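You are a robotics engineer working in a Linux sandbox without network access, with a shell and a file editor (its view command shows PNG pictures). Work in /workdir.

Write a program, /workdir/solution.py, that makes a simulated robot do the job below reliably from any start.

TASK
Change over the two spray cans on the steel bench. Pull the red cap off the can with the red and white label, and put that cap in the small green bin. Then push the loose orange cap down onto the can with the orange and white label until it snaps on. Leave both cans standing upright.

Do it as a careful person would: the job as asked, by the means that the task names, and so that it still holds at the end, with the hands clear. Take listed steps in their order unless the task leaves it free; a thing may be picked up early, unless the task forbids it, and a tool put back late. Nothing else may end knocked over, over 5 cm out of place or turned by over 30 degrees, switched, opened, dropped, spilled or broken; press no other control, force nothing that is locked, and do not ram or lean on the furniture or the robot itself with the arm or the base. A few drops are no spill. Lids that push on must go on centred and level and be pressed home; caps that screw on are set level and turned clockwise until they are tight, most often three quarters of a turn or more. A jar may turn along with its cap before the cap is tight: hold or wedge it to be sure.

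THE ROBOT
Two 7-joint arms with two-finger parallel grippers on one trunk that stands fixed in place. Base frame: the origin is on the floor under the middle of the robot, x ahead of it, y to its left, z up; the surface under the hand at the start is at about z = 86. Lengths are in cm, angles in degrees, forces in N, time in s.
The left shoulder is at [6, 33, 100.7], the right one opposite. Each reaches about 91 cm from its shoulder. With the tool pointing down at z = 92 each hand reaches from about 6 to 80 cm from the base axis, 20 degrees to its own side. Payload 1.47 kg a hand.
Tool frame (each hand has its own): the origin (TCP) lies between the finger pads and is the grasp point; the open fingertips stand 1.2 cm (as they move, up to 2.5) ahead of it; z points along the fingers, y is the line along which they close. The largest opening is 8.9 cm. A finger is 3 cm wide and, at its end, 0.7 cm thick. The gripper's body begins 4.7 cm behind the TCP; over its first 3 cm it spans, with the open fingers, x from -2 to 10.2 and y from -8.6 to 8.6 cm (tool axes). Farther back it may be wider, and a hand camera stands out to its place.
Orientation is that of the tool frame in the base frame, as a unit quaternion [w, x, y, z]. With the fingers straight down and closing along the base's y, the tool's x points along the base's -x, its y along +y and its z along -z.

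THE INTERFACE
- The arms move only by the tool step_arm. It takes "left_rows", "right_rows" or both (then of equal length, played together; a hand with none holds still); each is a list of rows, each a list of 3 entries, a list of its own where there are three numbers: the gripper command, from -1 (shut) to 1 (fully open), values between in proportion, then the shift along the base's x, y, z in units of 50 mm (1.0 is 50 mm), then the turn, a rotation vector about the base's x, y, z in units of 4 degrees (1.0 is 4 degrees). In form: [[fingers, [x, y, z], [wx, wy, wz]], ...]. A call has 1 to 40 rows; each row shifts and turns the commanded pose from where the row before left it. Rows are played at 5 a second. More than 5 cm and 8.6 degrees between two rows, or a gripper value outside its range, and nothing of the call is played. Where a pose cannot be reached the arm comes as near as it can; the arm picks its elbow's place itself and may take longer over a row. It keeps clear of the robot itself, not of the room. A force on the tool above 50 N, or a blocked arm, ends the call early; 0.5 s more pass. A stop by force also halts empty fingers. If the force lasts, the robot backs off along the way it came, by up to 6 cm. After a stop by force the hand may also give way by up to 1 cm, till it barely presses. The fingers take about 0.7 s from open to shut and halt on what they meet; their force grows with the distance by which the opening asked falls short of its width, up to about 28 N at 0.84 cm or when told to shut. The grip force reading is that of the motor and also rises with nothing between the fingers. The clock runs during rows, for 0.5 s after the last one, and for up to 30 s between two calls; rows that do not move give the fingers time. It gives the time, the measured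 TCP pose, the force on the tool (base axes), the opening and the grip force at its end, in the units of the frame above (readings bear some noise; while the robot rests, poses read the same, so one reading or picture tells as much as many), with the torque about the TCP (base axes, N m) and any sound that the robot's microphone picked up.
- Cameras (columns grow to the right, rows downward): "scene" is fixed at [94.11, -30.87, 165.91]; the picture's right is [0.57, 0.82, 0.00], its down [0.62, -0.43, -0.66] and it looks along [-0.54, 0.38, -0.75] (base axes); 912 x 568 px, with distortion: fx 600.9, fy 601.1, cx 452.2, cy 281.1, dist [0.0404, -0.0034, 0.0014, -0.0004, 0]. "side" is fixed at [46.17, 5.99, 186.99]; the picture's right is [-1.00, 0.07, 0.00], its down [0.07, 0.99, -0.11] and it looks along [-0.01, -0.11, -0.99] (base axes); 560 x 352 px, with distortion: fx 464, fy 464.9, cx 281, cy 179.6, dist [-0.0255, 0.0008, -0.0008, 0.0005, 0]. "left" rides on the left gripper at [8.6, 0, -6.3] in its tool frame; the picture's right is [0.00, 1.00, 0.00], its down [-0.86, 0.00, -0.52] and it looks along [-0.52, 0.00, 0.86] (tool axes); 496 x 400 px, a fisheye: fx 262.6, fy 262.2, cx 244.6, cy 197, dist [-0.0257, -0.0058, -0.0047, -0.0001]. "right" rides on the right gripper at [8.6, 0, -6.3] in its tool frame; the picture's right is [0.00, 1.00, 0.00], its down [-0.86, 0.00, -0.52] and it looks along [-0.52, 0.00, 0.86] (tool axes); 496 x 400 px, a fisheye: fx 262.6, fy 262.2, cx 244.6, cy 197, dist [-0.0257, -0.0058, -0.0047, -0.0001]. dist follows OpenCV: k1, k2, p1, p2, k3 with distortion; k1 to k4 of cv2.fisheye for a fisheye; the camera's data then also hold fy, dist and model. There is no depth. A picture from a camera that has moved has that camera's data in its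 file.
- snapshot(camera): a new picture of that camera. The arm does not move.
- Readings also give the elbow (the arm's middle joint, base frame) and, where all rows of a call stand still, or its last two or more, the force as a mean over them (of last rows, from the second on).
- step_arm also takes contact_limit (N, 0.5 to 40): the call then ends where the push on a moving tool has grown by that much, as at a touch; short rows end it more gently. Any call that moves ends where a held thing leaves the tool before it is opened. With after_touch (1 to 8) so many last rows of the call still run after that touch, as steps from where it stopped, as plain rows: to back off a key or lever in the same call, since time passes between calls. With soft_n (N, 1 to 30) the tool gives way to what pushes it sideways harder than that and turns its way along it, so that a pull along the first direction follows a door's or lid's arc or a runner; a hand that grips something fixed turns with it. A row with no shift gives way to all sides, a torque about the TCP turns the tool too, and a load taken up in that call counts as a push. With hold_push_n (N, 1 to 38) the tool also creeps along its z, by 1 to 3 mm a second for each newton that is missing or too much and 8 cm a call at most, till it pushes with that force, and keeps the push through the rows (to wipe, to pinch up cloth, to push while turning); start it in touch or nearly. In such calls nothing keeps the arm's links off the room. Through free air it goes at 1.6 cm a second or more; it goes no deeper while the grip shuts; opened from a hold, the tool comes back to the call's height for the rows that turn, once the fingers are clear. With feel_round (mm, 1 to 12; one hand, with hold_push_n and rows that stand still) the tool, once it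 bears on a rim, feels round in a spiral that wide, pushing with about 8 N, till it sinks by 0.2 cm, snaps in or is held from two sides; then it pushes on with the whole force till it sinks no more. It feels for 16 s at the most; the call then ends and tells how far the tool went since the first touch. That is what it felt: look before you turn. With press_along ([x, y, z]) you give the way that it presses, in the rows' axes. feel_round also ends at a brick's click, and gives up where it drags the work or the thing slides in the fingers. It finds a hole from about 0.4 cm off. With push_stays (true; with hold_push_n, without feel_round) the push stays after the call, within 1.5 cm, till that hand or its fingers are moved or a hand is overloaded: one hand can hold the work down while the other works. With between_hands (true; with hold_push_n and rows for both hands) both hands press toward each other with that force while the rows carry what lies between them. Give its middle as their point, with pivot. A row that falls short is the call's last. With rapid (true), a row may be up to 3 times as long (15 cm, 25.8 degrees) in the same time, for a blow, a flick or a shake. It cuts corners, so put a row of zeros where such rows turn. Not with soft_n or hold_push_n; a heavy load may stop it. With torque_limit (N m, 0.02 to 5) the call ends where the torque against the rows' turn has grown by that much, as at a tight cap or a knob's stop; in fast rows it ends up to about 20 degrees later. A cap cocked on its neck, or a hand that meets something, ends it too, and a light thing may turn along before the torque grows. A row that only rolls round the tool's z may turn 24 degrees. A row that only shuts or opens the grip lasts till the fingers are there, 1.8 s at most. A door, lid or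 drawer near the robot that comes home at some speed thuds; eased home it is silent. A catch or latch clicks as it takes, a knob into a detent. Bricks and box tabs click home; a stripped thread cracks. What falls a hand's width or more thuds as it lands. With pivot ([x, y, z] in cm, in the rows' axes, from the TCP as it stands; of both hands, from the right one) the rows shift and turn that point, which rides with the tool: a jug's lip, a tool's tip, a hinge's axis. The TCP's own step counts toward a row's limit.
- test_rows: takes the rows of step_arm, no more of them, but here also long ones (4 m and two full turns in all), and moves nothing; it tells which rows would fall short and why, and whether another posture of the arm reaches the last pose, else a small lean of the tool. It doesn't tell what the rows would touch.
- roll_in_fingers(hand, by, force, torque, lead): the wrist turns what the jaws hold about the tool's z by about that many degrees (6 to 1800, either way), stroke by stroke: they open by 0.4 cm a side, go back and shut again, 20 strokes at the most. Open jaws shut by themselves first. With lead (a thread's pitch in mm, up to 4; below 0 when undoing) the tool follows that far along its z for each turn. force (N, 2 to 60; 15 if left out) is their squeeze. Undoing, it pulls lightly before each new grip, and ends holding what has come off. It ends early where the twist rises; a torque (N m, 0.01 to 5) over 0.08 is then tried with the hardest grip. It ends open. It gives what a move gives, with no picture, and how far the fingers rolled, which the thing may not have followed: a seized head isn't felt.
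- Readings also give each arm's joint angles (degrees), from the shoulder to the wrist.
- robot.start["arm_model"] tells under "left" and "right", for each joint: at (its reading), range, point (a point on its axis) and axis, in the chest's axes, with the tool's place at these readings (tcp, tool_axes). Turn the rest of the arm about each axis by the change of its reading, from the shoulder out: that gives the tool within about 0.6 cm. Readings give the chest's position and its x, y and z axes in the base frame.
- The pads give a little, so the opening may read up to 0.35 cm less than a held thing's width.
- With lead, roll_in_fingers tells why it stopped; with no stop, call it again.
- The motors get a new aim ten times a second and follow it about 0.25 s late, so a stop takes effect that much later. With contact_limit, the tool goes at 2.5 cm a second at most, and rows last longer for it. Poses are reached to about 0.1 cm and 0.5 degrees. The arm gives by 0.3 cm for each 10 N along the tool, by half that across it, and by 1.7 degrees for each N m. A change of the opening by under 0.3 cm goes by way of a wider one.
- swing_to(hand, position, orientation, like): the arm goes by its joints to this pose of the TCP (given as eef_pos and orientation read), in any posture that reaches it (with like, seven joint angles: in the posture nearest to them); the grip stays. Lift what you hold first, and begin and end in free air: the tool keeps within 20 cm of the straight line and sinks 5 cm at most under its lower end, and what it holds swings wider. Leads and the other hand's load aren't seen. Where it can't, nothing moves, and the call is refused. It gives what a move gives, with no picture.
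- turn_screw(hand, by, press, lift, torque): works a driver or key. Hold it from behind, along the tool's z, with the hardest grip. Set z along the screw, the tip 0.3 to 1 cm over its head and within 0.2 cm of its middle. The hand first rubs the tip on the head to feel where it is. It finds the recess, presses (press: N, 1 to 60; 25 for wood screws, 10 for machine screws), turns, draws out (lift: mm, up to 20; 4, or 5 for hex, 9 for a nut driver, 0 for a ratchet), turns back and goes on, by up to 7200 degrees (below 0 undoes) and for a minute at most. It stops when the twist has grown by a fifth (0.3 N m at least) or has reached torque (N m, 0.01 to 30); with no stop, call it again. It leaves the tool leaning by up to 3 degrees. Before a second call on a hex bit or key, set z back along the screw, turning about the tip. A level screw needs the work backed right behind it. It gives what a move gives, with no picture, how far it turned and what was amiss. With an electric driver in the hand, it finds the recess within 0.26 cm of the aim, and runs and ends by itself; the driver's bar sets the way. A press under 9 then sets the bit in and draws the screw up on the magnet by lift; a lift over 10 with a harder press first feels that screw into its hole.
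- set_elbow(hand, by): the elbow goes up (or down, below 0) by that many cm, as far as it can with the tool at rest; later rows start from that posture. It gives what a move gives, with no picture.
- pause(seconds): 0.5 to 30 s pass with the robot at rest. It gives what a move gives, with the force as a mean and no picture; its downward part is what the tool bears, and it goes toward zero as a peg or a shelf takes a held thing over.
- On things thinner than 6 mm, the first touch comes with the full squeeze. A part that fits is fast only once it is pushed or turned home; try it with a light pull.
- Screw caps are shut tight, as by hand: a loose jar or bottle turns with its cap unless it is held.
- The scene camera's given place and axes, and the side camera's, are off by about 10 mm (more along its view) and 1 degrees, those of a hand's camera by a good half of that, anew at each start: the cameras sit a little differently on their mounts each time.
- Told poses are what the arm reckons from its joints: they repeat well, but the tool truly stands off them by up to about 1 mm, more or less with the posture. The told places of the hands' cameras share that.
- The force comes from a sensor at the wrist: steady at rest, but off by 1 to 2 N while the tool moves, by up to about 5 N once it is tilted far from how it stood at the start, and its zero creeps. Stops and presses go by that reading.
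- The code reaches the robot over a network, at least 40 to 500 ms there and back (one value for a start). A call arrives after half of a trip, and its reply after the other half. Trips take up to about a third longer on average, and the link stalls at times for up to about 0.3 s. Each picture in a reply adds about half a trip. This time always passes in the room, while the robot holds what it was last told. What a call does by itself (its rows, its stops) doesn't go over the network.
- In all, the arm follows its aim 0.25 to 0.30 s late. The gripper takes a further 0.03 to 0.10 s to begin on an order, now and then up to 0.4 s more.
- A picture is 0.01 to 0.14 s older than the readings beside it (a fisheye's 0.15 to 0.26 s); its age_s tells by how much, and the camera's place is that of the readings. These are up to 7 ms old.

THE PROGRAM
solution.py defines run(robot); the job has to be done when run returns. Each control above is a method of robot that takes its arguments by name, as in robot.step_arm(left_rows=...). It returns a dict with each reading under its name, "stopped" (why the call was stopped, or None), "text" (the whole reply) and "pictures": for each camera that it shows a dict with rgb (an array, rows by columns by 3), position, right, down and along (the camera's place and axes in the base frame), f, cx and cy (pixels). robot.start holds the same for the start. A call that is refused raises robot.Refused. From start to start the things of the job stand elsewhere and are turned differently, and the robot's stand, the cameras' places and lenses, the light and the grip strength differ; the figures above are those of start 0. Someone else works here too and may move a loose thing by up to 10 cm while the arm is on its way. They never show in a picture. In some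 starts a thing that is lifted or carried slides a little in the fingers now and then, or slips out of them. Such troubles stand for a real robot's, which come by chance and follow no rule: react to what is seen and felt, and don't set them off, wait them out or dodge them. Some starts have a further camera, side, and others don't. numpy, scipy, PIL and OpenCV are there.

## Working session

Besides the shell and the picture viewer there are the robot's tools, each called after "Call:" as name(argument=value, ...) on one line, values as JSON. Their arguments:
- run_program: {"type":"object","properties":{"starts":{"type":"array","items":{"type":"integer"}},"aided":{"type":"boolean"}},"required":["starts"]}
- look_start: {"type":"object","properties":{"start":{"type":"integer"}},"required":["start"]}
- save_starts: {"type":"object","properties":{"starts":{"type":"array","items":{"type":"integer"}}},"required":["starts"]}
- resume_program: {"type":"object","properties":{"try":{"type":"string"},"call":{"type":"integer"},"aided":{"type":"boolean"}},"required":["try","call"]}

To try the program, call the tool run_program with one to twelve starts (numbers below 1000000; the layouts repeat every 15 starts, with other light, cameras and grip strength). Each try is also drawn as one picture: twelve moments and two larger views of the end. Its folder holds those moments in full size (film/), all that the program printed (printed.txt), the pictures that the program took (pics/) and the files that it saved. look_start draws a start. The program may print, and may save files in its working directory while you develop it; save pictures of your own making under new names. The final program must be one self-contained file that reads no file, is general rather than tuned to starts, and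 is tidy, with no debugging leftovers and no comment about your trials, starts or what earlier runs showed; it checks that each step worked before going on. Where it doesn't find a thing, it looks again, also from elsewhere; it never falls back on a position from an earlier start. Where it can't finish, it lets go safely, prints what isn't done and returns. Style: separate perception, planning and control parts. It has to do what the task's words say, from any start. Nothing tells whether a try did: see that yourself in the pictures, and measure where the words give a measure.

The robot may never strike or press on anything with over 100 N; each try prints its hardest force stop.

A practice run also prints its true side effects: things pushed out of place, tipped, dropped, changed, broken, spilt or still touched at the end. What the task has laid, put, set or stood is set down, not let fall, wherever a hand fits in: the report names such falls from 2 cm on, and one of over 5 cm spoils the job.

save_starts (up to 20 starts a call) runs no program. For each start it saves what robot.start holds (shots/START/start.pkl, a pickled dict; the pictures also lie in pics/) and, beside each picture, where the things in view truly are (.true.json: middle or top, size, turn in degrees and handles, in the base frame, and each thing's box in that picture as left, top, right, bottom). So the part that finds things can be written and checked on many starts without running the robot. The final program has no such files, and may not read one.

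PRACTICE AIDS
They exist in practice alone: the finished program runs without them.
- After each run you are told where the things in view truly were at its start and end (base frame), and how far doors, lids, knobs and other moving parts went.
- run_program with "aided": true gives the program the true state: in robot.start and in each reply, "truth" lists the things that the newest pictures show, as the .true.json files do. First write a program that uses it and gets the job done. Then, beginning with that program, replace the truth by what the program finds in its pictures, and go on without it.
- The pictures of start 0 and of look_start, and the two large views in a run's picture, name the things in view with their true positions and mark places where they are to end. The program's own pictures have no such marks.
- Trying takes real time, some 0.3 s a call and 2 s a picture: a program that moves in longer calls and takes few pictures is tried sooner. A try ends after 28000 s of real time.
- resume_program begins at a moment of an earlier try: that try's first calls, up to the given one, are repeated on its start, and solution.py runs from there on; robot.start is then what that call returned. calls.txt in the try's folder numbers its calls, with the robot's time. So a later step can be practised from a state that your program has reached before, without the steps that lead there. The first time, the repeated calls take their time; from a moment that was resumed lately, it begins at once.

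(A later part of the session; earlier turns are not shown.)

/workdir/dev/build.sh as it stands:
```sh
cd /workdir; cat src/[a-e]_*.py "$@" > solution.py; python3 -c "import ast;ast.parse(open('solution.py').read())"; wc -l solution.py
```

View /workdir/dev/v.png

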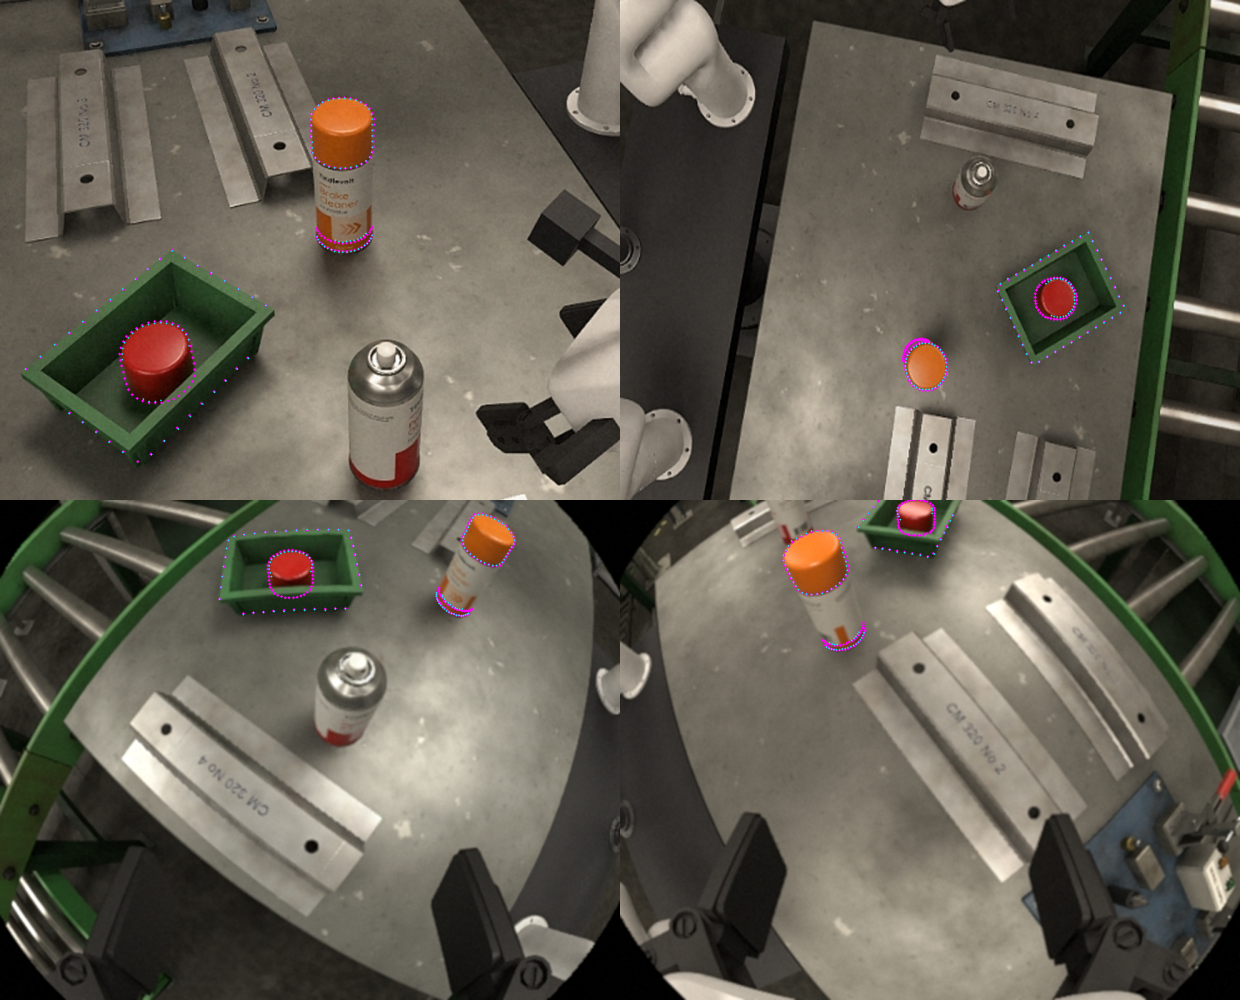

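```bash
cd /workdir && bash dev/build.sh && wc -l solution.py src/* && cat src/a_geometry.py src/b_perception.py
```

```text
1474 solution.py
  1474 solution.py
   304 src/a_geometry.py
   417 src/b_perception.py
   325 src/c_planning.py
   121 src/d_control.py
   307 src/e_job.py
  2948 total
"""Change over two spray cans: red cap off and into the bin, orange cap snapped on.

The file has five parts: geometry, perception, planning, control and the job itself.
Lengths are in cm, angles in degrees and forces in N, in the robot's base frame.
"""
import itertools
from dataclasses import dataclass, replace

import cv2
import numpy as np
from scipy.spatial.transform import Rotation

# ======================================================================================
# Geometry: the things, the tool's pose and the arms
# ======================================================================================

HANDS = ("left", "right")
OTHER = {"left": "right", "right": "left"}
UP = np.array([0.0, 0.0, 1.0])

BENCH = 86.0
RADIUS = 3.3                         # of the cans and of their caps
CAN_HEIGHT = 16.2                    # to the top of the nozzle
CAN_SHOULDER = 13.0                  # where the rim of a seated cap lies
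CAN_BAND = (0.3, 1.65)               # the coloured band round the foot of a label
CAP_HEIGHT = 4.6
BIN_HEIGHT = 6.0
BIN_FLOOR = 0.5
BIN_RIM = np.array([9.4, 6.9])       # half sizes: outside the rim,
BIN_MOUTH = np.array([8.2, 5.7])     # inside the rim,
BIN_FOOT = np.array([7.8, 5.3])      # and outside the foot
BIN_TAPER = 0.15                     # the walls' slope
CAP_ON_BENCH = BENCH + CAP_HEIGHT / 2        # heights of a cap's middle
CAP_ON_CAN = CAP_ON_BENCH + CAN_SHOULDER
FULL_OPENING = 8.9

LEVEL_TOOL = np.array([[0.0, 0.0, 1.0], [0.0, -1.0, 0.0], [1.0, 0.0, 0.0]])


@dataclass
class Thing:
    """A can, cap or bin. Its place is a cap's middle, or the middle of a can's or bin's foot."""
    kind: str
    colour: str
    place: np.ndarray
    axes: np.ndarray
    upright: bool = True             # stands level at a known height

    @property
    def name(self):
        return f"{self.colour} {self.kind}"

    @property
    def axis(self):
        """The direction of the thing's top."""
        return self.axes[:, 2]

    def local(self, points):
        return (points - self.place) @ self.axes

    def contains(self, point):
        """Whether this is a bin with the point in it, below its rim."""
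        return self.kind == "bin" and (np.abs(self.local(point)) < [*BIN_MOUTH, BIN_HEIGHT]).all()

    def shift_to(self, later):
        """About how far the thing's parts are from where they are in its later pose."""
        lever = BIN_RIM[0] * self.axes[:, 0] if self.kind == "bin" else RADIUS * self.axis
        turned = np.cross(lever, later.axes[:, 0 if self.kind == "bin" else 2])
        return length(later.place - self.place) + length(turned)

    def distance(self, points):
        """Distance from points to the thing's surface, negative inside."""
        p = self.local(points)
        z = p[..., 2]
        if self.kind == "bin":
            outside = (np.abs(p[..., :2]) - BIN_RIM).max(-1)
            inside = (BIN_MOUTH - np.abs(p[..., :2])).min(-1)
            inside -= BIN_TAPER * np.maximum(BIN_HEIGHT - z, 0)
            return corner_distance(np.maximum(outside, inside), z - BIN_HEIGHT)
        out = np.hypot(p[..., 0], p[..., 1])
        if self.kind == "cap":
            return corner_distance(out - RADIUS, np.abs(z) - CAP_HEIGHT / 2)
        return np.minimum(corner_distance(out - RADIUS, z - CAN_SHOULDER),
                          corner_distance(out - 0.65 * RADIUS, z - CAN_HEIGHT))


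def corner_distance(a, b):
    """Signed distance to a solid that is bounded by two surfaces at right angles."""
    return np.hypot(np.maximum(a, 0), np.maximum(b, 0)) + np.minimum(np.maximum(a, b), 0)


def length(vectors):
    return np.linalg.norm(vectors, axis=-1)


def unit(vectors):
    return vectors / np.maximum(length(vectors), 1e-9)[..., None]


def turn(vector):
    """Rotation matrix of a rotation vector in radians."""
    return Rotation.from_rotvec(vector).as_matrix()


def frame_about(axis):
    """Right-handed axes (as columns) whose third is the given direction."""
    z = unit(axis)
    x = unit(np.cross(np.where(np.abs(z[..., 1:2]) < 0.9, [0.0, 1.0, 0.0], UP), z))
    return np.stack([x, np.cross(z, x), z], -1)


def ring(radius, z, angles):
    angles = np.radians(angles)
    return np.stack([radius * np.cos(angles), radius * np.sin(angles), np.full(len(angles), z)], -1)


def rectangle(half, z, per_side=1):
    corners = np.array([[1, 1], [-1, 1], [-1, -1], [1, -1], [1, 1]]) * half
    sides = [np.linspace(a, b, per_side, endpoint=False) for a, b in zip(corners, corners[1:])]
    return np.column_stack([np.vstack(sides), np.full(4 * per_side, z)])


def bearing(vector):
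    return np.degrees(np.arctan2(vector[1], vector[0]))


def tool_axes(poses):
    """Axes of the tool at poses (x, y, z, heading, bank, pitch).

    At pitch 0 the fingers lie level along the heading with the camera on top, at pitch 90 they
    point down. Bank tilts the line along which they close.
    """
    poses = np.asarray(poses, float)
    turns = Rotation.from_euler("ZXY", poses[..., 3:].reshape(-1, 3), degrees=True).as_matrix()
    return turns.reshape(poses.shape[:-1] + (3, 3)) @ LEVEL_TOOL


def tool_pose(position, quaternion):
    """The pose (x, y, z, heading, bank, pitch) of a reading."""
    axes = Rotation.from_quat(np.roll(quaternion, -1)).as_matrix()
    return np.r_[position, Rotation.from_matrix(axes @ LEVEL_TOOL.T).as_euler("ZXY", degrees=True)]


def shifted(poses, by):
    poses = np.array(poses, float)
    poses[..., :3] += by
    return poses


def sample_path(keys, shift, angle):
    """Poses along paths through key poses (..., k, 6), in steps of at most shift and angle.

    Returns the poses, the first key among them, and the index of every key.
    """
    legs = np.diff(keys, axis=-2)
    steps = np.maximum(length(legs[..., :3]) / shift, length(legs[..., 3:]) / angle)
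    steps = np.maximum(np.ceil(np.atleast_2d(steps).max(0)), 1).astype(int)
    parts = [keys[..., :1, :]]
    for i, count in enumerate(steps):
        share = np.arange(1, count + 1)[:, None] / count
        parts.append(keys[..., i, None, :] + share * legs[..., i, None, :])
    return np.concatenate(parts, -2), np.r_[0, np.cumsum(steps)]


def balls_along(start, end, radius):
    """Balls (x, y, z, radius) that fill a capsule."""
    count = int(np.ceil(length(np.subtract(end, start)) / (1.1 * radius))) + 1
    return np.column_stack([np.linspace(start, end, count), np.full(count, radius)])


def hand_balls(opening):
    """Balls in the tool frame that fill the gripper and the last link at this opening."""
    pad = opening / 2
    tip = 2.6 - 0.068 * pad ** 2
    capsules = [
        ((0.4, -2.4, -7.4), (0.4, 2.4, -7.4), 2.8),          # body
        ((0.0, -1.8, -11.0), (0.0, 1.8, -11.0), 3.4),
        ((-1.1, -3.8, -5.7), (-1.1, 3.8, -5.7), 1.2),
        ((1.9, -3.8, -5.7), (1.9, 3.8, -5.7), 1.2),
        ((0.0, 0.0, -14.0), (0.0, 0.0, -26.0), 4.2),         # flange and last link
        ((9.1, 0.0, -8.2), (9.1, 0.0, -8.2), 2.0),           # camera and its stalk
        ((5.0, 0.0, -11.0), (7.0, 0.0, -9.8), 1.1)]
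    for side in (-1, 1):
        finger, knuckle = side * (pad + 0.6), side * (pad + 3.1)
        capsules += [
            ((0.9, finger, tip - 0.6), (0.9, finger, tip - 4.0), 0.7),
            ((-0.9, finger, tip - 0.6), (-0.9, finger, tip - 4.0), 0.7),
            ((0.0, side * (pad + 1.0), tip - 4.3), (0.0, knuckle, tip - 7.4), 1.4),
            ((0.0, side * (pad + 2.0), -8.0), (0.0, side * (pad + 2.0), -8.0), 1.4),
            ((-4.6, side * 0.8, -9.1), (-4.6, side * 0.8, -10.6), 1.4),      # box on the back
            ((0.0, side * 4.0, -16.5), (0.0, side * 4.0, -16.5), 1.5)]       # connector
    return np.vstack([balls_along(*capsule) for capsule in capsules])


def carried(balls, places, axes):
    """Balls given in a frame, at that frame's places (..., 3) and axes (..., 3, 3)."""
    centres = balls[:, :3] @ np.swapaxes(axes, -1, -2) + places[..., None, :]
    return np.concatenate([centres, np.broadcast_to(balls[:, 3:], centres.shape[:-1] + (1,))], -1)


class Arm:
    """Kinematics and rough shape of one arm, for many postures (n, 7) at once."""

    def __init__(self, start, hand):
        model = start["arm_model"][hand]
        chest, chest_axes = np.array(start["chest position"]), np.array(start["chest axes"])
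        self.home = np.array(model["at"])
        self.low, self.high = np.array(model["range"]).T
        self.points = np.array(model["point"]) @ chest_axes + chest
        self.hinges = unit(np.array(model["axis"]) @ chest_axes)
        self.tcp = np.array(model["tcp"]) @ chest_axes + chest
        self.tool = (np.array(model["tool_axes"]) @ chest_axes).T
        self.shoulder, _, upper, elbow, wrist, _, _ = self.points
        self.span = length(elbow - self.shoulder) + length(wrist - elbow)
        upper_arm, forearm = elbow - self.shoulder, wrist - elbow
        bend = bearing((upper_arm @ forearm, np.cross(upper_arm, forearm) @ self.hinges[3]))
        self.low[3] = self.home[3] - bend + 6            # the elbow is kept from going straight
        in_tool = (wrist - self.tcp) @ self.tool
        self.wrist_back, self.wrist_aside = -in_tool[2], length(in_tool[:2])
        self.side = np.sign(self.shoulder[1])            # the arms are mirror images
        back = self.hinges[4] * np.sign((elbow - wrist) @ self.hinges[4])
        elbow_out, wrist_out = self.side * self.hinges[[3, 5]]
        heel = self.tcp - (self.wrist_back + 1.5) * self.tool[:, 2]
        self.links = [(1, balls_along(self.shoulder, upper, 8.0)),
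                      (3, balls_along(elbow - 2 * elbow_out, elbow + 7 * elbow_out, 6.5)),
                      (3, balls_along(elbow + 7 * elbow_out, wrist + 26 * back + 7 * elbow_out, 5.5)),
                      (3, balls_along(wrist + 27 * back, wrist + 16 * back, 4.9)),
                      (4, balls_along(wrist + 12 * back + 3.5 * wrist_out,
                                      wrist + 4 * back + 6.5 * wrist_out, 4.2)),
                      (4, balls_along(wrist - 2.2 * wrist_out, wrist + 5.4 * wrist_out, 4.8)),
                      (5, balls_along((wrist + heel) / 2, heel, 5.0))]

    def frames(self, joints):
        """How each link has turned (n, 7, 3, 3) and shifted (n, 7, 3) from the home posture."""
        angles = np.radians(joints - self.home)[..., None, None]
        rotation, shift = np.eye(3), np.zeros(3)
        rotations, shifts = [], []
        for i, (point, hinge) in enumerate(zip(self.points, self.hinges)):
            cross = np.cross(np.eye(3), hinge)
            step = (np.eye(3) + np.sin(angles[:, i]) * cross
                    + (1 - np.cos(angles[:, i])) * (cross @ cross))
            shift = shift + (rotation @ (point - step @ point)[..., None])[..., 0]
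            rotation = rotation @ step
            rotations.append(rotation)
            shifts.append(shift)
        return np.stack(rotations, 1), np.stack(shifts, 1)

    def balls(self, joints, tool_balls):
        """Balls (..., m, 4) that fill the tool and the links at postures (..., 7)."""
        rotations, shifts = self.frames(joints.reshape(-1, 7))
        last = rotations[:, 6]
        parts = [carried(tool_balls, last @ self.tcp + shifts[:, 6], last @ self.tool)]
        parts += [carried(balls, shifts[:, i], rotations[:, i]) for i, balls in self.links]
        return np.concatenate(parts, 1).reshape(joints.shape[:-1] + (-1, 4))

    def spare_reach(self, poses):
        """By how much the wrist could go farther from the shoulder, in the best posture."""
        ahead = tool_axes(poses)[..., 2]
        heel = poses[..., :3] - self.wrist_back * ahead - self.shoulder
        along = (heel * ahead).sum(-1)
        across = length(heel - along[..., None] * ahead)
        return self.span - np.hypot(along, across - self.wrist_aside)

    def follow(self, joints, paths):
        """Postures (n, s, 7) along paths (n, s, 6), by least joint motion as the robot moves.

        Also gives the ease (n, s) at each: the degrees left to the nearest joint limit, negative
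        where the pose is missed or the joints would have to race.
        """
        axes = tool_axes(paths)
        joints = np.tile(np.maximum(joints, self.low), (len(paths), 1))
        postures, ease = [], []
        for step in range(paths.shape[1]):
            before = joints
            for _ in range(3 if step else 8):
                rotations, shifts = self.frames(joints)
                points = (rotations @ self.points[..., None])[..., 0] + shifts
                hinges = (rotations @ self.hinges[..., None])[..., 0]
                tcp = rotations[:, 6] @ self.tcp + shifts[:, 6]
                twist = np.cross(rotations[:, 6] @ self.tool, axes[:, step], axis=1).sum(2) / 2
                error = np.hstack([paths[:, step, :3] - tcp, 25 * twist])
                effect = np.concatenate([np.cross(hinges, tcp[:, None] - points), 25 * hinges], 2)
                normal = np.swapaxes(effect, 1, 2) @ effect + 0.05 * np.eye(6)
                change = np.degrees(effect @ np.linalg.solve(normal, error[..., None]))[..., 0]
                joints = joints + change / np.maximum(np.abs(change).max(1, keepdims=True) / 20, 1)
            room = np.minimum(joints - self.low, self.high - joints).min(1)
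            missed = (length(error) > 0.3) | (np.abs(joints - before).max(1) > 35)
            postures.append(joints)
            ease.append(np.where(missed, -np.inf, room))
        return np.stack(postures, 1), np.stack(ease, 1)


@dataclass
class Stance:
    """One arm as it stands."""
    arm: Arm
    pose: np.ndarray
    joints: np.ndarray
    opening: float

    def balls(self):
        return self.arm.balls(self.joints, hand_balls(self.opening))


# ======================================================================================
# Perception: coloured outlines are fitted in all pictures at once. The same fit corrects
# the cameras' mounts, which are told only roughly.
# ======================================================================================

CAMERAS = ("scene", "side", "left", "right")
MOUNT_DOUBT = {"scene": 1.0, "side": 1.0, "left": 0.5, "right": 0.5}     # cm, and degrees
COLOURS = {"red": (357, 13, 0.33), "orange": (26, 14, 0.40), "green": (128, 45, 0.22)}
GRID = np.stack(np.meshgrid(np.arange(12, 110, 0.5), np.arange(-65, 65, 0.5), indexing="ij"), -1)
CAP_PROFILE = ((3.3, -2.3), (3.3, 1.6), (3.2, 1.95), (2.95, 2.2), (2.6, 2.3))
CAP_HULL = np.vstack([ring(r, z, np.arange(0, 360, 7.5)) for r, z in CAP_PROFILE])
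BIN_HULL = np.vstack([rectangle(BIN_RIM, BIN_HEIGHT), rectangle(BIN_RIM, BIN_HEIGHT - 0.5),
                      rectangle(BIN_FOOT, 0.0)])
OUTLINE_POINTS = 40
CONVINCING = {"cap": 0.8, "bin": 0.75, "can": 0.6}       # shares of an outline that are found


def ramp(values, middle, width):
< truncated lines 332-457 >
...range(0.5, 25, 0.6)[:, None] * rays[:, None]
    for solid in solids:
        result |= (solid.distance(on_the_way) < margin).any(1)
    return result


def find_edges(view, thing, fixes, blockers, reach, slack):
    """Seek the thing's edges within reach of its outline, which may first slide by slack."""
    eye, axes = view.mount(fixes)
    points, tangents = outline(thing, eye)
    world = points @ thing.axes.T + thing.place
    pixels = view.pixels((world - eye) @ axes)
    keep = view.frames(pixels) & ~hidden(world, eye, *blockers, 0.5 * (thing.kind == "can"))
    scale = view.picture["f"] / length(thing.place - eye)
    if thing.kind == "can":          # from steeply above the band is too thin to be seen
        keep &= scale * (length(thing.local(eye)[:2]) - RADIUS) > 1.3 * length(thing.place - eye)
    if keep.sum() < 5:
        return None
    along = unit(view.pixels((world + 0.05 * tangents @ thing.axes.T - eye) @ axes) - pixels)
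    points, pixels, normals = points[keep], pixels[keep], along[keep, ::-1] * [1, -1]
    share, strength = view.share[thing.colour], view.strength[thing.colour]
    if slack:
        steps = scale * np.arange(-slack, slack + 0.1, 0.25)
        slides = np.stack(np.meshgrid(steps, steps), -1).reshape(-1, 1, 2)
        across = max(0.35 * scale, 1.5) * normals
        contrast = sample(share, pixels + slides - across) - sample(share, pixels + slides + across)
        gain = contrast.mean(1) - 0.15 * (length(slides[:, 0]) / (scale * slack)) ** 2
        pixels = pixels + slides[gain.argmax()]
    count = int(2 * max(reach * scale, 2.5))
    offsets = np.arange(-count, count + 1) / 2
    line = pixels[:, None] + offsets[:, None] * normals[:, None]
    inner, outer = [sample(share, line + d * normals[:, None]) for d in (-1.5, 2.5)]
    fall = sample(strength, line - normals[:, None]) - sample(strength, line + normals[:, None])
    best = (fall * inner * (1 - outer)).argmax(1)
    rows = np.arange(len(best))
    found = ((inner - outer)[rows, best] > 0.4) & (np.abs(best - count) < count)
    weights = np.maximum(fall - 0.5 * fall[rows, best, None], 0) + 1e-9
    weights *= np.abs(offsets - offsets[best, None]) <= 2
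    edges = pixels + (weights @ offsets / weights.sum(1))[:, None] * normals
    return Sighting(view, points[found], edges[found], normals[found], scale, len(points))


def misfit(sighting, thing, fixes):
    """Pixels from the edges to the outline, and how they change with the mount and the thing."""
    view = sighting.view
    eye, axes = view.mount(fixes)
    spokes = sighting.points @ thing.axes.T
    rays = (spokes + thing.place - eye) @ axes
    nudges = np.vstack([np.zeros(3), 0.01 * np.eye(3)])[:, None]
    errors = ((view.pixels(rays + nudges) - sighting.edges) * sighting.normals).sum(-1)
    slope = (errors[1:] - errors[0]).T / 0.01
    in_base = slope @ axes.T
    return (errors[0], np.hstack([-slope, np.cross(slope, rays)]),
            np.hstack([in_base, np.cross(spokes, in_base)]))


def pattern(kind):
    """Points round a thing's place that should show its colour, and points that should not.

    A can's have their x toward the eye, a cap's their z, and a bin's are in its own frame.
    """
    if kind == "can":
        front = np.array([0, -20, 20, -40, 40, -60, 60])
        return (ring(RADIUS, np.mean(CAN_BAND), front),
                np.vstack([ring(RADIUS + 1.0, 0.0, 1.5 * front), ring(RADIUS, 7.0, front),
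                           ring(RADIUS, 9.0, front)]))
    if kind == "cap":
        round_about = np.arange(0, 360, 30)
        return (np.vstack([ring(r, 0.0, round_about[::n]) for r, n in ((1.6, 4), (2.2, 2), (3, 1))]),
                ring(4.5, 0.0, round_about))
    return (np.vstack([ring(3.5, BIN_HEIGHT, [0, 120, 240]), rectangle(BIN_FOOT - 1, 0.0),
                       rectangle(BIN_RIM - 0.9, BIN_HEIGHT, 4)]),
            rectangle(BIN_RIM + 1.2, BIN_HEIGHT, 4))


def votes(view, fixes, kind, colour, places, yaws):
    """How well the thing's pattern fits the view at each place (n, 3) and yaw."""
    eye, axes = view.mount(fixes)
    coloured, plain = pattern(kind)

    def shown(points, at, frames):
        world = points @ np.swapaxes(frames, -1, -2) + at[:, None]
        return sample(view.share[colour], view.pixels((world - eye) @ axes))

    def facing(at, yaw):
        if kind == "bin":
            return turn(np.radians(yaw) * UP)
        if kind == "cap":
            return frame_about(eye - at)
        toward = unit((eye - at) * [1, 1, 0])
        return np.stack([toward, np.cross(UP, toward), np.broadcast_to(UP, toward.shape)], -1)

    result = np.zeros((len(yaws), len(places)), np.float32)
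    likely = shown(coloured[:3], places, facing(places, 0)).max(1) > 0.3
    at = places[likely]
    for i, yaw in enumerate(yaws if len(at) else ()):
        frames = facing(at, yaw)
        result[i, likely] = (shown(coloured, at, frames).mean(1)
                             * (1 - shown(plain, at, frames).mean(1))) ** 2
    return result


class Perception:
    """Finds the things in a set of pictures, and learns the cameras' mounts as it goes."""

    def __init__(self):
        self.fixes = np.zeros(6 * len(CAMERAS))
        doubt = [MOUNT_DOUBT[camera] * np.repeat([1.0, np.radians(1.0)], 3) for camera in CAMERAS]
        self.doubt = np.diag(np.concatenate(doubt) ** 2)
        self.least_doubt = 0.03 ** 2 * self.doubt
        self.views, self.balls, self.solids = [], None, {}

    def locate(self, pictures, arm_balls, expected, held=None):
        """The things that the pictures show, by name. Expected things are tried first."""
        self.views = [View(camera, picture) for camera, picture in pictures.items()]
        self.balls, self.solids = arm_balls, dict(expected)
        matches = {}
        for name in ("red cap", "orange cap", "green bin", "red can", "orange can"):
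            match = self.search(name, expected.get(name), name == held)
            if match and match.support > 0.4 and match.quality > 0.45:
                matches[name] = match
                self.solids[name] = match.thing
        found = {}
        if held != "red cap" and self.binned(matches.get("red cap"), matches.get("green bin")):
            middle = matches["green bin"].thing.place + (BIN_FLOOR + CAP_HEIGHT / 2) * UP
            found["red cap"] = Thing("cap", "red", middle, np.eye(3))
            matches.pop("red cap", None)
        things = [match.thing for match in matches.values()]
        sightings = [match.sightings for match in matches.values()]
        things, fixes, _ = self.adjust(things, sightings, self.fixes, (8, 4, 2, 1, 1))
        sightings = [self.sight(thing, fixes, 0.3) for thing in things]
        things, self.fixes, doubt = self.adjust(things, sightings, fixes, (1, 1))
        self.doubt = doubt + self.least_doubt
        found.update(zip(matches, things))
        return found

    def binned(self, cap, bin_):
        """Whether the red cap lies in the bin: its outline is dim there, but its colour shows."""
        if not bin_ or (cap and cap.convincing and not bin_.thing.contains(cap.thing.place)):
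            return False
        spread = np.stack(np.meshgrid(*[np.linspace(-1, 1, 20)] * 2), -1).reshape(-1, 2)
        mouth = np.insert(spread * BIN_MOUTH, 2, BIN_HEIGHT, axis=1)
        mouth = mouth @ bin_.thing.axes.T + bin_.thing.place
        cans = [solid for solid in self.solids.values() if solid.kind == "can"]
        area = 0.0
        for view in self.views:
            eye, axes = view.mount(self.fixes)
            red = sample(view.share["red"], view.pixels((mouth - eye) @ axes))
            area += 4 * BIN_MOUTH.prod() * np.mean(red * ~hidden(mouth, eye, self.balls, cans, 0.5))
        return area > 0.5 * np.pi * RADIUS ** 2

    def search(self, name, expected, is_held):
        """The best match for a thing, from ever wider guesses until one is convincing."""
        best = None
        for guesses in self.guesses(name, expected, is_held):
            matches = [self.fit(guess) for guess in guesses] + ([best] if best else [])
            best = max(matches, key=lambda match: match.merit, default=None)
            if best and best.convincing:
                return best
        if best and best.thing.kind == "bin":    # other green things can draw its outline aside
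            nudged = [self.fit(replace(best.thing, place=best.thing.place + best.thing.axes @ nudge))
                      for nudge in ring(2.5, 0.0, np.arange(0, 360, 90))]
            best = max(nudged + [best], key=lambda match: match.merit)
        return best

    def guesses(self, name, expected, is_held):
        """Rounds of guesses: as expected, then standing anywhere, then lying any way up."""
        colour, kind = name.split()
        if expected:
            yield [expected]
        if is_held:
            yield [replace(expected, axes=turn(expected.axes @ tilt) @ expected.axes)
                   for tilt in ring(0.4, 0.0, np.arange(0, 360, 60))]
        elif kind != "cap":
            yield self.peaks(kind, colour, BENCH)
        else:
            on_bench = self.peaks(kind, colour, CAP_ON_BENCH)
            on_can = self.peaks(kind, colour, CAP_ON_CAN)
            yield on_bench + on_can + [replace(cap, axes=frame_about(-UP)) for cap in on_bench]
            leans = np.vstack([UP, -UP, ring(1.0, 0.0, np.arange(0, 360, 45)),
                               ring(1.0, 1.0, np.arange(0, 360, 90)),
                               ring(1.0, -1.0, np.arange(45, 360, 90))])
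            raised = self.peaks(kind, colour, CAP_ON_BENCH + BIN_HEIGHT * 0.7)
            spots = [self.fit(replace(cap, upright=False))
                     for cap in on_bench[:1] + raised[:1] + on_can[:1]]
            if spots:
                spot = max(spots, key=lambda match: match.merit).thing
                yield [replace(spot, axes=frame_about(lean)) for lean in leans]

    def slack(self, view, place):
        """How far a thing may seem out of place in a view because of the camera's mount."""
        spread = np.sqrt(np.diag(self.doubt)[view.slot])
        far = length(place - view.picture["position"])
        return min(2 * np.hypot(spread[:2].max(), far * spread[3:5].max()), 4.5)

    def peaks(self, kind, colour, height):
        """The two places at this height where the views together best show such a thing."""
        stride = 2 if kind != "can" else 1
        yaws = np.arange(0, 180, 10) if kind == "bin" else [0]
        grid = GRID[::stride, ::stride]
        places = np.insert(grid.reshape(-1, 2), 2, height, axis=1)
        total = np.zeros((len(yaws), len(places)))
        for view in self.views:
            size = 2 * int(self.slack(view, places.mean(0)) / (0.5 * stride) + 0.5) + 1
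            disc = cv2.getStructuringElement(cv2.MORPH_ELLIPSE, (size, size))
            for i, layer in enumerate(votes(view, self.fixes, kind, colour, places, yaws)):
                spread = cv2.dilate(layer.reshape(grid.shape[:2]), disc)
                total[i] += cv2.GaussianBlur(spread, (size, size), 0).ravel()
        found = []
        while len(found) < 2 and total.max() > 0.1:
            yaw, cell = np.unravel_index(total.argmax(), total.shape)
            found.append(Thing(kind, colour, places[cell], turn(np.radians(yaws[yaw]) * UP)))
            total[:, length(places - places[cell]) < 2 * RADIUS] = 0
        return found

    def sight(self, thing, fixes, reach, slide=False):
        """The thing's edges in all views that show it."""
        others = [solid for solid in self.solids.values()
                  if (solid.kind, solid.colour) != (thing.kind, thing.colour)]
        sightings = [find_edges(view, thing, fixes, (self.balls, others), reach,
                                0.75 + self.slack(view, thing.place) if slide else 0)
                     for view in self.views]
        return [sighting for sighting in sightings if sighting]

    def fit(self, thing):
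        """Draw a guess onto the edges near it and rate the result."""
        fixes = self.fixes
        reaches = (0.8, 0.4) if thing.upright else (1.2, 0.8, 0.5, 0.3)
        for reach in reaches:
            sightings = self.sight(thing, fixes, reach, slide=reach == reaches[0])
            (thing,), fixes, _ = self.adjust([thing], [sightings], fixes, (10 * reach, 2, 1))
        agreeing = sum((np.abs(misfit(s, thing, fixes)[0]) < 0.8 + 0.08 * s.scale).sum()
                       for s in sightings)
        in_sight = sum(sighting.expected for sighting in sightings)
        if thing.kind == "cap" and any(solid.kind == "can" and solid.distance(thing.place) < -2
                                       and thing.place[2] < BENCH + CAN_SHOULDER
                                       for solid in self.solids.values()):
            agreeing = 0             # that is the can's label
        return Match(thing, sightings, agreeing / OUTLINE_POINTS, agreeing / max(in_sight, 1))

    def adjust(self, things, sightings, fixes, tolerances):
        """Robust least squares for the things' poses and the mounts: one step a tolerance.

        Returns the things, the fixes and the fixes' covariance.
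        """
        mounts = len(fixes)
        size = mounts + 6 * len(things)
        trust = np.linalg.inv(self.doubt)
        for tolerance in tolerances:
            normal, pull = np.zeros((size, size)), np.zeros(size)
            normal[:mounts, :mounts], pull[:mounts] = trust, trust @ (self.fixes - fixes)
            for i, thing in enumerate(things):
                own = slice(mounts + 6 * i, mounts + 6 * i + 6)
                stiffness = [0.01, 0.01, 1e8, 1e8, 1e8, 1] if thing.upright else [0.2] * 3 + [20] * 3
                spin = np.r_[0, 0, 0, thing.axis] * (thing.kind != "bin")
                normal[own, own] += np.diag(stiffness) + 1e5 * np.outer(spin, spin)
                for sighting in sightings[i]:
                    errors, by_mount, by_thing = misfit(sighting, thing, fixes)
                    slopes = np.zeros((len(errors), size))
                    slopes[:, sighting.view.slot], slopes[:, own] = by_mount, by_thing
                    # Edges err each by itself, and all together as a shift and as a swelling.
                    blur = 1 + (0.05 * sighting.scale) ** 2
                    noise = np.diag(0.4 * (blur + (errors / tolerance) ** 2)) + 0.3 * blur
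                    noise += (0.1 + (0.05 * sighting.scale) ** 2) * sighting.normals @ sighting.normals.T
                    weighted = np.linalg.solve(noise, slopes)
                    normal += slopes.T @ weighted
                    pull -= errors @ weighted
            step = np.linalg.solve(normal, pull)
            fixes = fixes + step[:mounts]
            things = [replace(thing, place=thing.place + move[:3], axes=turn(move[3:]) @ thing.axes)
                      for thing, move in zip(things, step[mounts:].reshape(-1, 6))]
        return things, fixes, np.linalg.inv(normal)[:mounts, :mounts]
```

```bash
cd /workdir && cat src/c_planning.py
```

```text
# ======================================================================================
# Planning: many ways to reach a goal are rated for clearance and for the joints' ease.
# An approach is a few stations (tool poses) that end at the goal; a route leads to the first.
# ======================================================================================

HOVER = 5.5                          # lifts fingers or a held cap clear of a cap or nozzle
GRIP_HIGH = 0.8                      # a cap is gripped this far above its middle
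HOLD_HEIGHT = BENCH + 9.3
RELEASE_OPENING = 7.7
LEAST_GAP = 0.35
LEAST_EASE = 3.0
CLUTTER = 4.4                        # flat parts up to this height may lie anywhere on the bench
REAR_CORNER = 60.0                   # no camera watches beside the stand: keep |y| - x under this
# Pitches of a grasp, each with how far the cap sits toward the fingertips. Flat ones reach farthest.
PITCHES = {90: 0, 75: 0, 60: 0.3, 52: 1.2, 45: 1.3, 38: 1.4, 30: 1.4, 105: 0, 115: 0.3}
HEADINGS = np.arange(0, 360, 10)


@dataclass
class Load:
    """A cap in a hand, with its pose in the tool frame."""
    hand: str
    cap: Thing

    @classmethod
    def taken(cls, hand, pose, cap):
        axes = tool_axes(pose)
        return cls(hand, replace(cap, place=(cap.place - pose[:3]) @ axes, axes=axes.T @ cap.axes,
                                 upright=False))

    def at(self, pose):
        """The cap in the base frame when the tool is at this pose."""
        axes = tool_axes(pose)
        return replace(self.cap, place=pose[:3] + axes @ self.cap.place, axes=axes @ self.cap.axes)

    def pitch(self, lean=0.0):
        """The tool's pitch at which the cap leans forward by that angle."""
        ahead, _, up = LEVEL_TOOL @ self.cap.axis
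        return (lean - bearing((up, ahead)) + 90) % 360 - 90

    def poses(self, places, headings, lean=0.0):
        """Tool poses that bring the cap's middle to each of the places, at each heading."""
        poses = np.array([[*place, heading, 0.0, self.pitch(lean)]
                          for place in places for heading in headings])
        return shifted(poses, -tool_axes(poses) @ self.cap.place)

    def balls(self):
        middles = np.vstack([ring(2.3, z, np.arange(0, 360, 45)) for z in (-1.3, 1.3)])
        return carried(np.insert(middles, 3, 1.3, axis=1), self.cap.place, self.cap.axes)


@dataclass
class Plan:
    hand: str
    route: np.ndarray
    stations: np.ndarray


def from_above(poses, heights):
    """Approaches that come straight down to the poses, with stations at these heights over them."""
    return np.stack([shifted(poses, height * UP) for height in (*heights, 0.0)], 1)


def holds(can, arm):
    """Approaches from the side, with level fingers, to the body of a can."""
    ahead = bearing(can.place - arm.shoulder)
    poses = np.array([[*can.place[:2], HOLD_HEIGHT, ahead + aside, 0.0, pitch]
                      for aside in range(-100, 101, 10) for pitch in (5, 9)])
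    back = -ring(1.0, 0.0, poses[:, 3])
    high = shifted(poses, 6 * back + 15 * UP) + [0, 0, 0, 0, 0, 8]
    return np.stack([high, shifted(poses, 6.5 * back), shifted(poses, 3 * back), poses], 1)


def grasps(cap):
    """Approaches from above to a cap in any pose, with the fingers closing across its axis."""
    point = cap.place + GRIP_HIGH * cap.axis * cap.axis[2]
    poses = np.array([[*point, bearing(cap.axis) + heading, 0.0, pitch]
                      for heading in HEADINGS for pitch in PITCHES])
    axes = tool_axes(poses)
    poses = shifted(poses, -axes[..., 2] * np.tile(list(PITCHES.values()), len(HEADINGS))[:, None])
    return from_above(poses[np.abs(axes[..., 1] @ cap.axis) < 0.15], (2 * HOVER, HOVER))


def resting_height(lean):
    """Height of a cap's middle over what it rests on."""
    return np.abs(ring(1.0, 0.0, [lean])[0, :2]) @ [CAP_HEIGHT / 2, RADIUS]


def into_bin(load, bin_):
    """Approaches that bring a held cap down to the bin's floor, or as near to it as may be.

    Returns them with costs that favour the floor itself and its middle.
    """
    lean = min((0, 90, 180, 270), key=lambda lean: abs(load.pitch(lean) - 72))
    spots = np.array(list(itertools.product((0, -1.4, 1.4, -2.6, 2.6, -3.5, 3.5), (0, -1.1, 1.1),
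                                            (0, 0.7, 1.4, 2.1, 3.0, 3.9))))
    floor = bin_.place + (BIN_FLOOR + resting_height(lean)) * UP
    poses = load.poses(floor + spots @ bin_.axes.T, bearing(bin_.axes[:, 0]) + HEADINGS, lean)
    spots = np.repeat(spots, len(HEADINGS), axis=0)
    over_rim = BIN_HEIGHT - BIN_FLOOR + 1.5 - spots[:, 2:]
    return from_above(poses, [over_rim]), spots ** 2 @ [0.05, 0.5, 1.0] + 3 * spots[:, 2]


def onto_can(load, can):
    """Approaches that bring a held cap level onto a can, and their costs."""
    poses = load.poses([[*can.place[:2], CAP_ON_CAN]], HEADINGS)
    return from_above(poses, (HOVER,)), np.zeros(len(poses))


def onto_bench(load, things):
    """Approaches that set a held cap down in a free spot among the things, and their costs.

    A cap that can't be stood upright is laid on its side rather than on its top.
    """
    among = np.mean([thing.place for thing in things], 0)
    middle = np.array([among[0] - 12, among[1], BENCH])
    spots = middle + np.vstack([ring(r, 0.0, np.arange(0, 360, 45)) for r in (4, 9, 14)])
    room = np.min([thing.distance(spots + UP) for thing in things], 0)
    room[[any(thing.contains(spot + UP) for thing in things) for spot in spots]] = 0
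    spots = spots[np.argsort(0.1 * length(spots - middle) - np.minimum(room, 11))[:5]]
    leans = {0: 0.0, 90: 4.0, 270: 4.0, 105: 5.0, 255: 5.0, 180: 30.0}
    poses = [load.poses(spots + resting_height(lean) * UP, HEADINGS, lean) for lean in leans]
    return from_above(np.vstack(poses), (HOVER,)), np.repeat(list(leans.values()), len(poses[0]))


def lookouts(arm, variant):
    """Poses beside the work from which the hand's camera sees it, and their costs.

    Each variant looks from elsewhere.
    """
    x, y, z, heading, pitch = ((48, 37, 116, -55, 45), (64, 26, 120, -70, 60),
                               (54, 22, 124, 0, 55))[variant]
    changes = np.array(list(itertools.product((0, 6, -6), (0, 6), (0, 30, -30))))
    poses = [[[x + ahead, arm.side * (y + out), z + out, arm.side * (heading + swing), 0.0, pitch]]
             for ahead, out, swing in changes]
    return np.array(poses), np.abs(changes) @ [0.1, 0.25, 0.1]


@dataclass
class World:
    """What a plan has to reckon with."""
    stances: dict
    things: list
    bumps: list                      # tool poses that something unseen kept a hand from reaching


class Planner:
    """Plans the moves of one hand among the things and the other arm."""

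    def __init__(self, hand, world, opening=FULL_OPENING, load=None):
        self.hand, self.stance, self.arm = hand, world.stances[hand], world.stances[hand].arm
        self.things, self.bumps = world.things, world.bumps
        other = world.stances.get(OTHER[hand])
        self.other = other.balls() if other else np.zeros((0, 4))
        self.tool = hand_balls(opening)
        self.laden_tool = np.vstack([self.tool, load.balls()]) if load else self.tool

    def gaps(self, balls):
        """Least gaps from balls (..., m, 4) to the bench, rear corners, other arm and things."""
        centres, radii = balls[..., :3], balls[..., 3]
        x, y, z = np.ascontiguousarray(np.moveaxis(centres, -1, 0), np.float32)
        to_arm = np.full(radii.shape, 50, np.float32)
        for cx, cy, cz, radius in self.other.astype(np.float32):
            np.minimum(to_arm, np.sqrt((x - cx) ** 2 + (y - cy) ** 2 + (z - cz) ** 2) - radius, to_arm)
        distances = [z - BENCH, np.maximum((REAR_CORNER - np.abs(y) + x) / np.sqrt(2), x), to_arm]
        distances += [thing.distance(centres) for thing in self.things]
        return np.stack([(distance - radii).min(-1) for distance in distances], -1)

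    def wariness(self, poses):
        """Cost of poses (..., 6) for being like those at which a hand was blocked."""
        cost = np.zeros(poses.shape[:-1])
        for bump in self.bumps:
            across = np.sin(np.radians(poses[..., 3] - bump[3]))
            cost += 20 * np.exp(-(length(poses[..., :3] - bump[:3]) / 5) ** 2 - (across / 0.5) ** 2)
        return cost

    def crowding(self, balls):
        """Cost of the tightest places along approaches, given by their balls (n, s, m, 4)."""
        gaps = self.gaps(balls).min(1)
        bulky = np.where(balls[..., 3] > 1, balls[..., 2] - balls[..., 3], np.inf).min((1, 2))
        cost = 2 * np.maximum(BENCH + CLUTTER - bulky, 0)
        cost += (6 * np.exp(-np.maximum(gaps[:, 1:], 0) / 1.2)).sum(1)
        return np.where(gaps.min(1) < LEAST_GAP, np.inf, cost)

    def screen(self, approaches, costs):
        """Add rough costs to those given, from the hand's shape and the arm's length alone."""
        spare = self.arm.spare_reach(approaches).min(1)
        costs = np.where(spare > 0.5, costs + 3 * np.exp(-np.abs(spare) / 2), np.inf)
        left = np.isfinite(costs)
        if left.any():
            poses, _ = sample_path(approaches[left], 4.0, 15)
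            costs[left] += self.crowding(carried(self.tool, poses[..., :3], tool_axes(poses)))
        return costs

    def rehearse(self, approaches, costs):
        """The approaches that the arm can follow, best first, with costs and final postures."""
        here, count = self.stance.pose, len(approaches)
        approaches, costs = np.tile(approaches, (2, 1, 1)), np.tile(costs, 2)
        windings = np.floor((approaches[:, 0, 3] - here[3]) / 360) + np.repeat([0, 1], count)
        approaches[..., 3] -= 360 * windings[:, None]
        path, marks = sample_path(np.insert(approaches, 0, here, axis=1), 3.0, 10)
        postures, ease = self.arm.follow(self.stance.joints, path)
        effort = np.abs(np.diff(postures, axis=1)).sum((1, 2))
        postures, ease = postures[:, marks[1]:], ease[:, marks[1]:].min(1)
        costs = costs + self.crowding(self.arm.balls(postures, self.tool)) + 0.003 * effort
        costs += np.where(ease < LEAST_EASE, np.inf, 4 * np.exp(-np.abs(ease) / 12))
        costs += 3 * np.exp(-np.abs(postures[..., 5]).min(1) / 12)     # a straight wrist flips
        order = [i for i in np.argsort(costs) if np.isfinite(costs[i])]
        return approaches[order], costs[order], postures[order, -1]

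    def rate(self, approaches, costs):
        """Rehearse the approaches, the most promising first, until several prove feasible."""
        costs = costs + self.wariness(approaches).max(1)
        screened = self.screen(approaches, costs)
        ranked = np.argsort(screened)[:np.isfinite(screened).sum()]
        rated = approaches[:0], np.zeros(0), np.zeros((0, 7))
        for count in np.unique(np.minimum((100, 500), len(ranked))):
            if count and len(rated[0]) < 10:
                rated = self.rehearse(approaches[ranked[:count]], costs[ranked[:count]])
        return rated

    def least_cost(self, approaches, costs):
        return min(self.rate(approaches, costs)[1], default=np.inf)

    def is_clear(self, keys):
        """Whether the hand and arm would touch nothing on their way through these poses."""
        path, _ = sample_path(np.vstack([self.stance.pose, keys])[None], 2.0, 10)
        postures, _ = self.arm.follow(self.stance.joints, path)
        return self.gaps(self.arm.balls(postures, self.tool)).min() > -0.2

    def detours(self, goal):
        """Key poses (n, 5, 6) of ways to the goal: backing off or not, rising, and swerving."""
        here, routes = self.stance.pose, []
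        for back, height, early, late in itertools.product((0, 7), (0, 24, 31), (0, 0.3), (0.7, 1)):
            out = shifted(here, -back * tool_axes(here)[:, 2])
            vias = out + np.outer((early, late), goal - out)
            vias[:, 2] = np.maximum(vias[:, 2], BENCH + height)
            routes.append([here, out, *vias, goal])
        swerves = np.random.default_rng(0).normal(size=(2 * len(routes), 2, 6)) * [7, 7, 3, 20, 0, 15]
        routes = np.tile(routes, (3, 1, 1))
        routes[-len(swerves):, 2:4] += swerves
        return routes

    def route(self, goal):
        """Key poses of the best way through free air to the goal, or None."""
        routes = self.detours(goal)
        path, _ = sample_path(routes, 2.5, 10)
        postures, ease = self.arm.follow(self.stance.joints, path)
        able = ease[:, 1:].min(1) >= np.clip(ease[0, 0] - 0.5, -6, LEAST_EASE)
        if not able.any():
            return None
        routes, path, postures, ease = routes[able], path[able], postures[able], ease[able]
        balls = self.arm.balls(postures, self.laden_tool)
        gaps = self.gaps(balls)
        steps = length(np.diff(path, axis=1) * [1, 1, 1, 0.2, 0.2, 0.2])
        lowest = (balls[:, 1:, :len(self.laden_tool)] @ [0, 0, 1, -1]).min(2)
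        toll = 0.05 + 0.15 * (lowest < CAP_ON_CAN + 4)       # a can may be moved into the way
        toll += (2 * np.exp(-np.maximum(gaps[:, 1:], 0) / 1.5)).sum(2)
        toll += 0.3 * np.exp(-np.abs(ease[:, 1:]) / 10) + self.wariness(path[:, 1:])
        costs = (toll * steps).sum(1) + 0.003 * np.abs(np.diff(postures, axis=1)).sum((1, 2))
        allowed = np.minimum(np.minimum(gaps[:, 0], gaps[:, -1]) - 0.2, 1.2)
        allowed = np.maximum(allowed, np.minimum(gaps[:, 0] - 0.2, LEAST_GAP))
        costs[(gaps.min(1) < allowed).any(1)] = np.inf
        return routes[costs.argmin(), 1:] if np.isfinite(costs.min()) else None

    def plans(self, approaches, costs):
        """Whole plans for the best few approaches, best first."""
        rated = self.rate(approaches, costs)[0]
        for rank in (0, 1, 2, 4, 8, 16, 32, 64):
            route = self.route(rated[rank, 0]) if rank < len(rated) else None
            if route is not None:
                yield Plan(self.hand, route, rated[rank])


def grasp_costs(hand, world, cap, approaches, sequel):
    """Costs of grasps: for leaning, and for the sequel, which gives the approaches of a load."""
    others = [thing for thing in world.things if thing is not cap]
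    planner = Planner(hand, World({hand: world.stances[hand]}, others, []), RELEASE_OPENING)
    poses = approaches[:, -1]
    costs = 0.02 * np.abs(poses[:, 5] - 88)
    for pitch in np.unique(poses[:, 5]):
        alike = poses[:, 5] == pitch
        for facing in (-1, 1) if abs(cap.axis[2]) < 0.98 else (0,):
            group = alike & (facing * ring(1.0, 0.0, poses[:, 3]) @ cap.axis >= 0)
            if group.any():
                load = Load.taken(hand, poses[group][0], cap)
                after = planner.least_cost(*sequel(load))
                if np.isinf(after):  # the cap would have to be set down and taken anew
                    after = 60 + planner.least_cost(*onto_bench(load, others))
                costs[group] += after
    return costs


def pick_plans(hands, world, cap, sequel):
    """Plans for one of these hands to grasp a cap in a way that suits the sequel."""
    approaches, options = grasps(cap), []
    for hand in hands:
        planner = Planner(hand, world)
        costs = grasp_costs(hand, world, cap, approaches, sequel)
        options.append((planner.least_cost(approaches, costs), planner, costs))
    for _, planner, costs in sorted(options, key=lambda option: option[0]):
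        yield from planner.plans(approaches, costs)


def hold_plans(world, cap, sequel):
    """Plans for a hand to hold the can under a cap, so that the other can take the cap."""
    pulls, options = grasps(cap), []
    for holder in HANDS:
        puller = OTHER[holder]
        pull_costs = grasp_costs(puller, world, cap, pulls, sequel)
        planner = Planner(holder, world)
        approaches = holds(cap, planner.arm)
        rated = zip(*planner.rate(approaches, np.zeros(len(approaches))))
        for stations, cost, joints in itertools.islice(rated, 14):
            holding = Stance(planner.arm, stations[-1], joints, 2 * RADIUS)
            then = replace(world, stances={**world.stances, holder: holding})
            cost += Planner(puller, then).least_cost(pulls, pull_costs)
            if np.isfinite(cost):
                options.append((cost, planner, stations))
    for _, planner, stations in sorted(options, key=lambda option: option[0]):
        route = planner.route(stations[0])
        if route is not None:
            yield Plan(planner.hand, route, stations)
```

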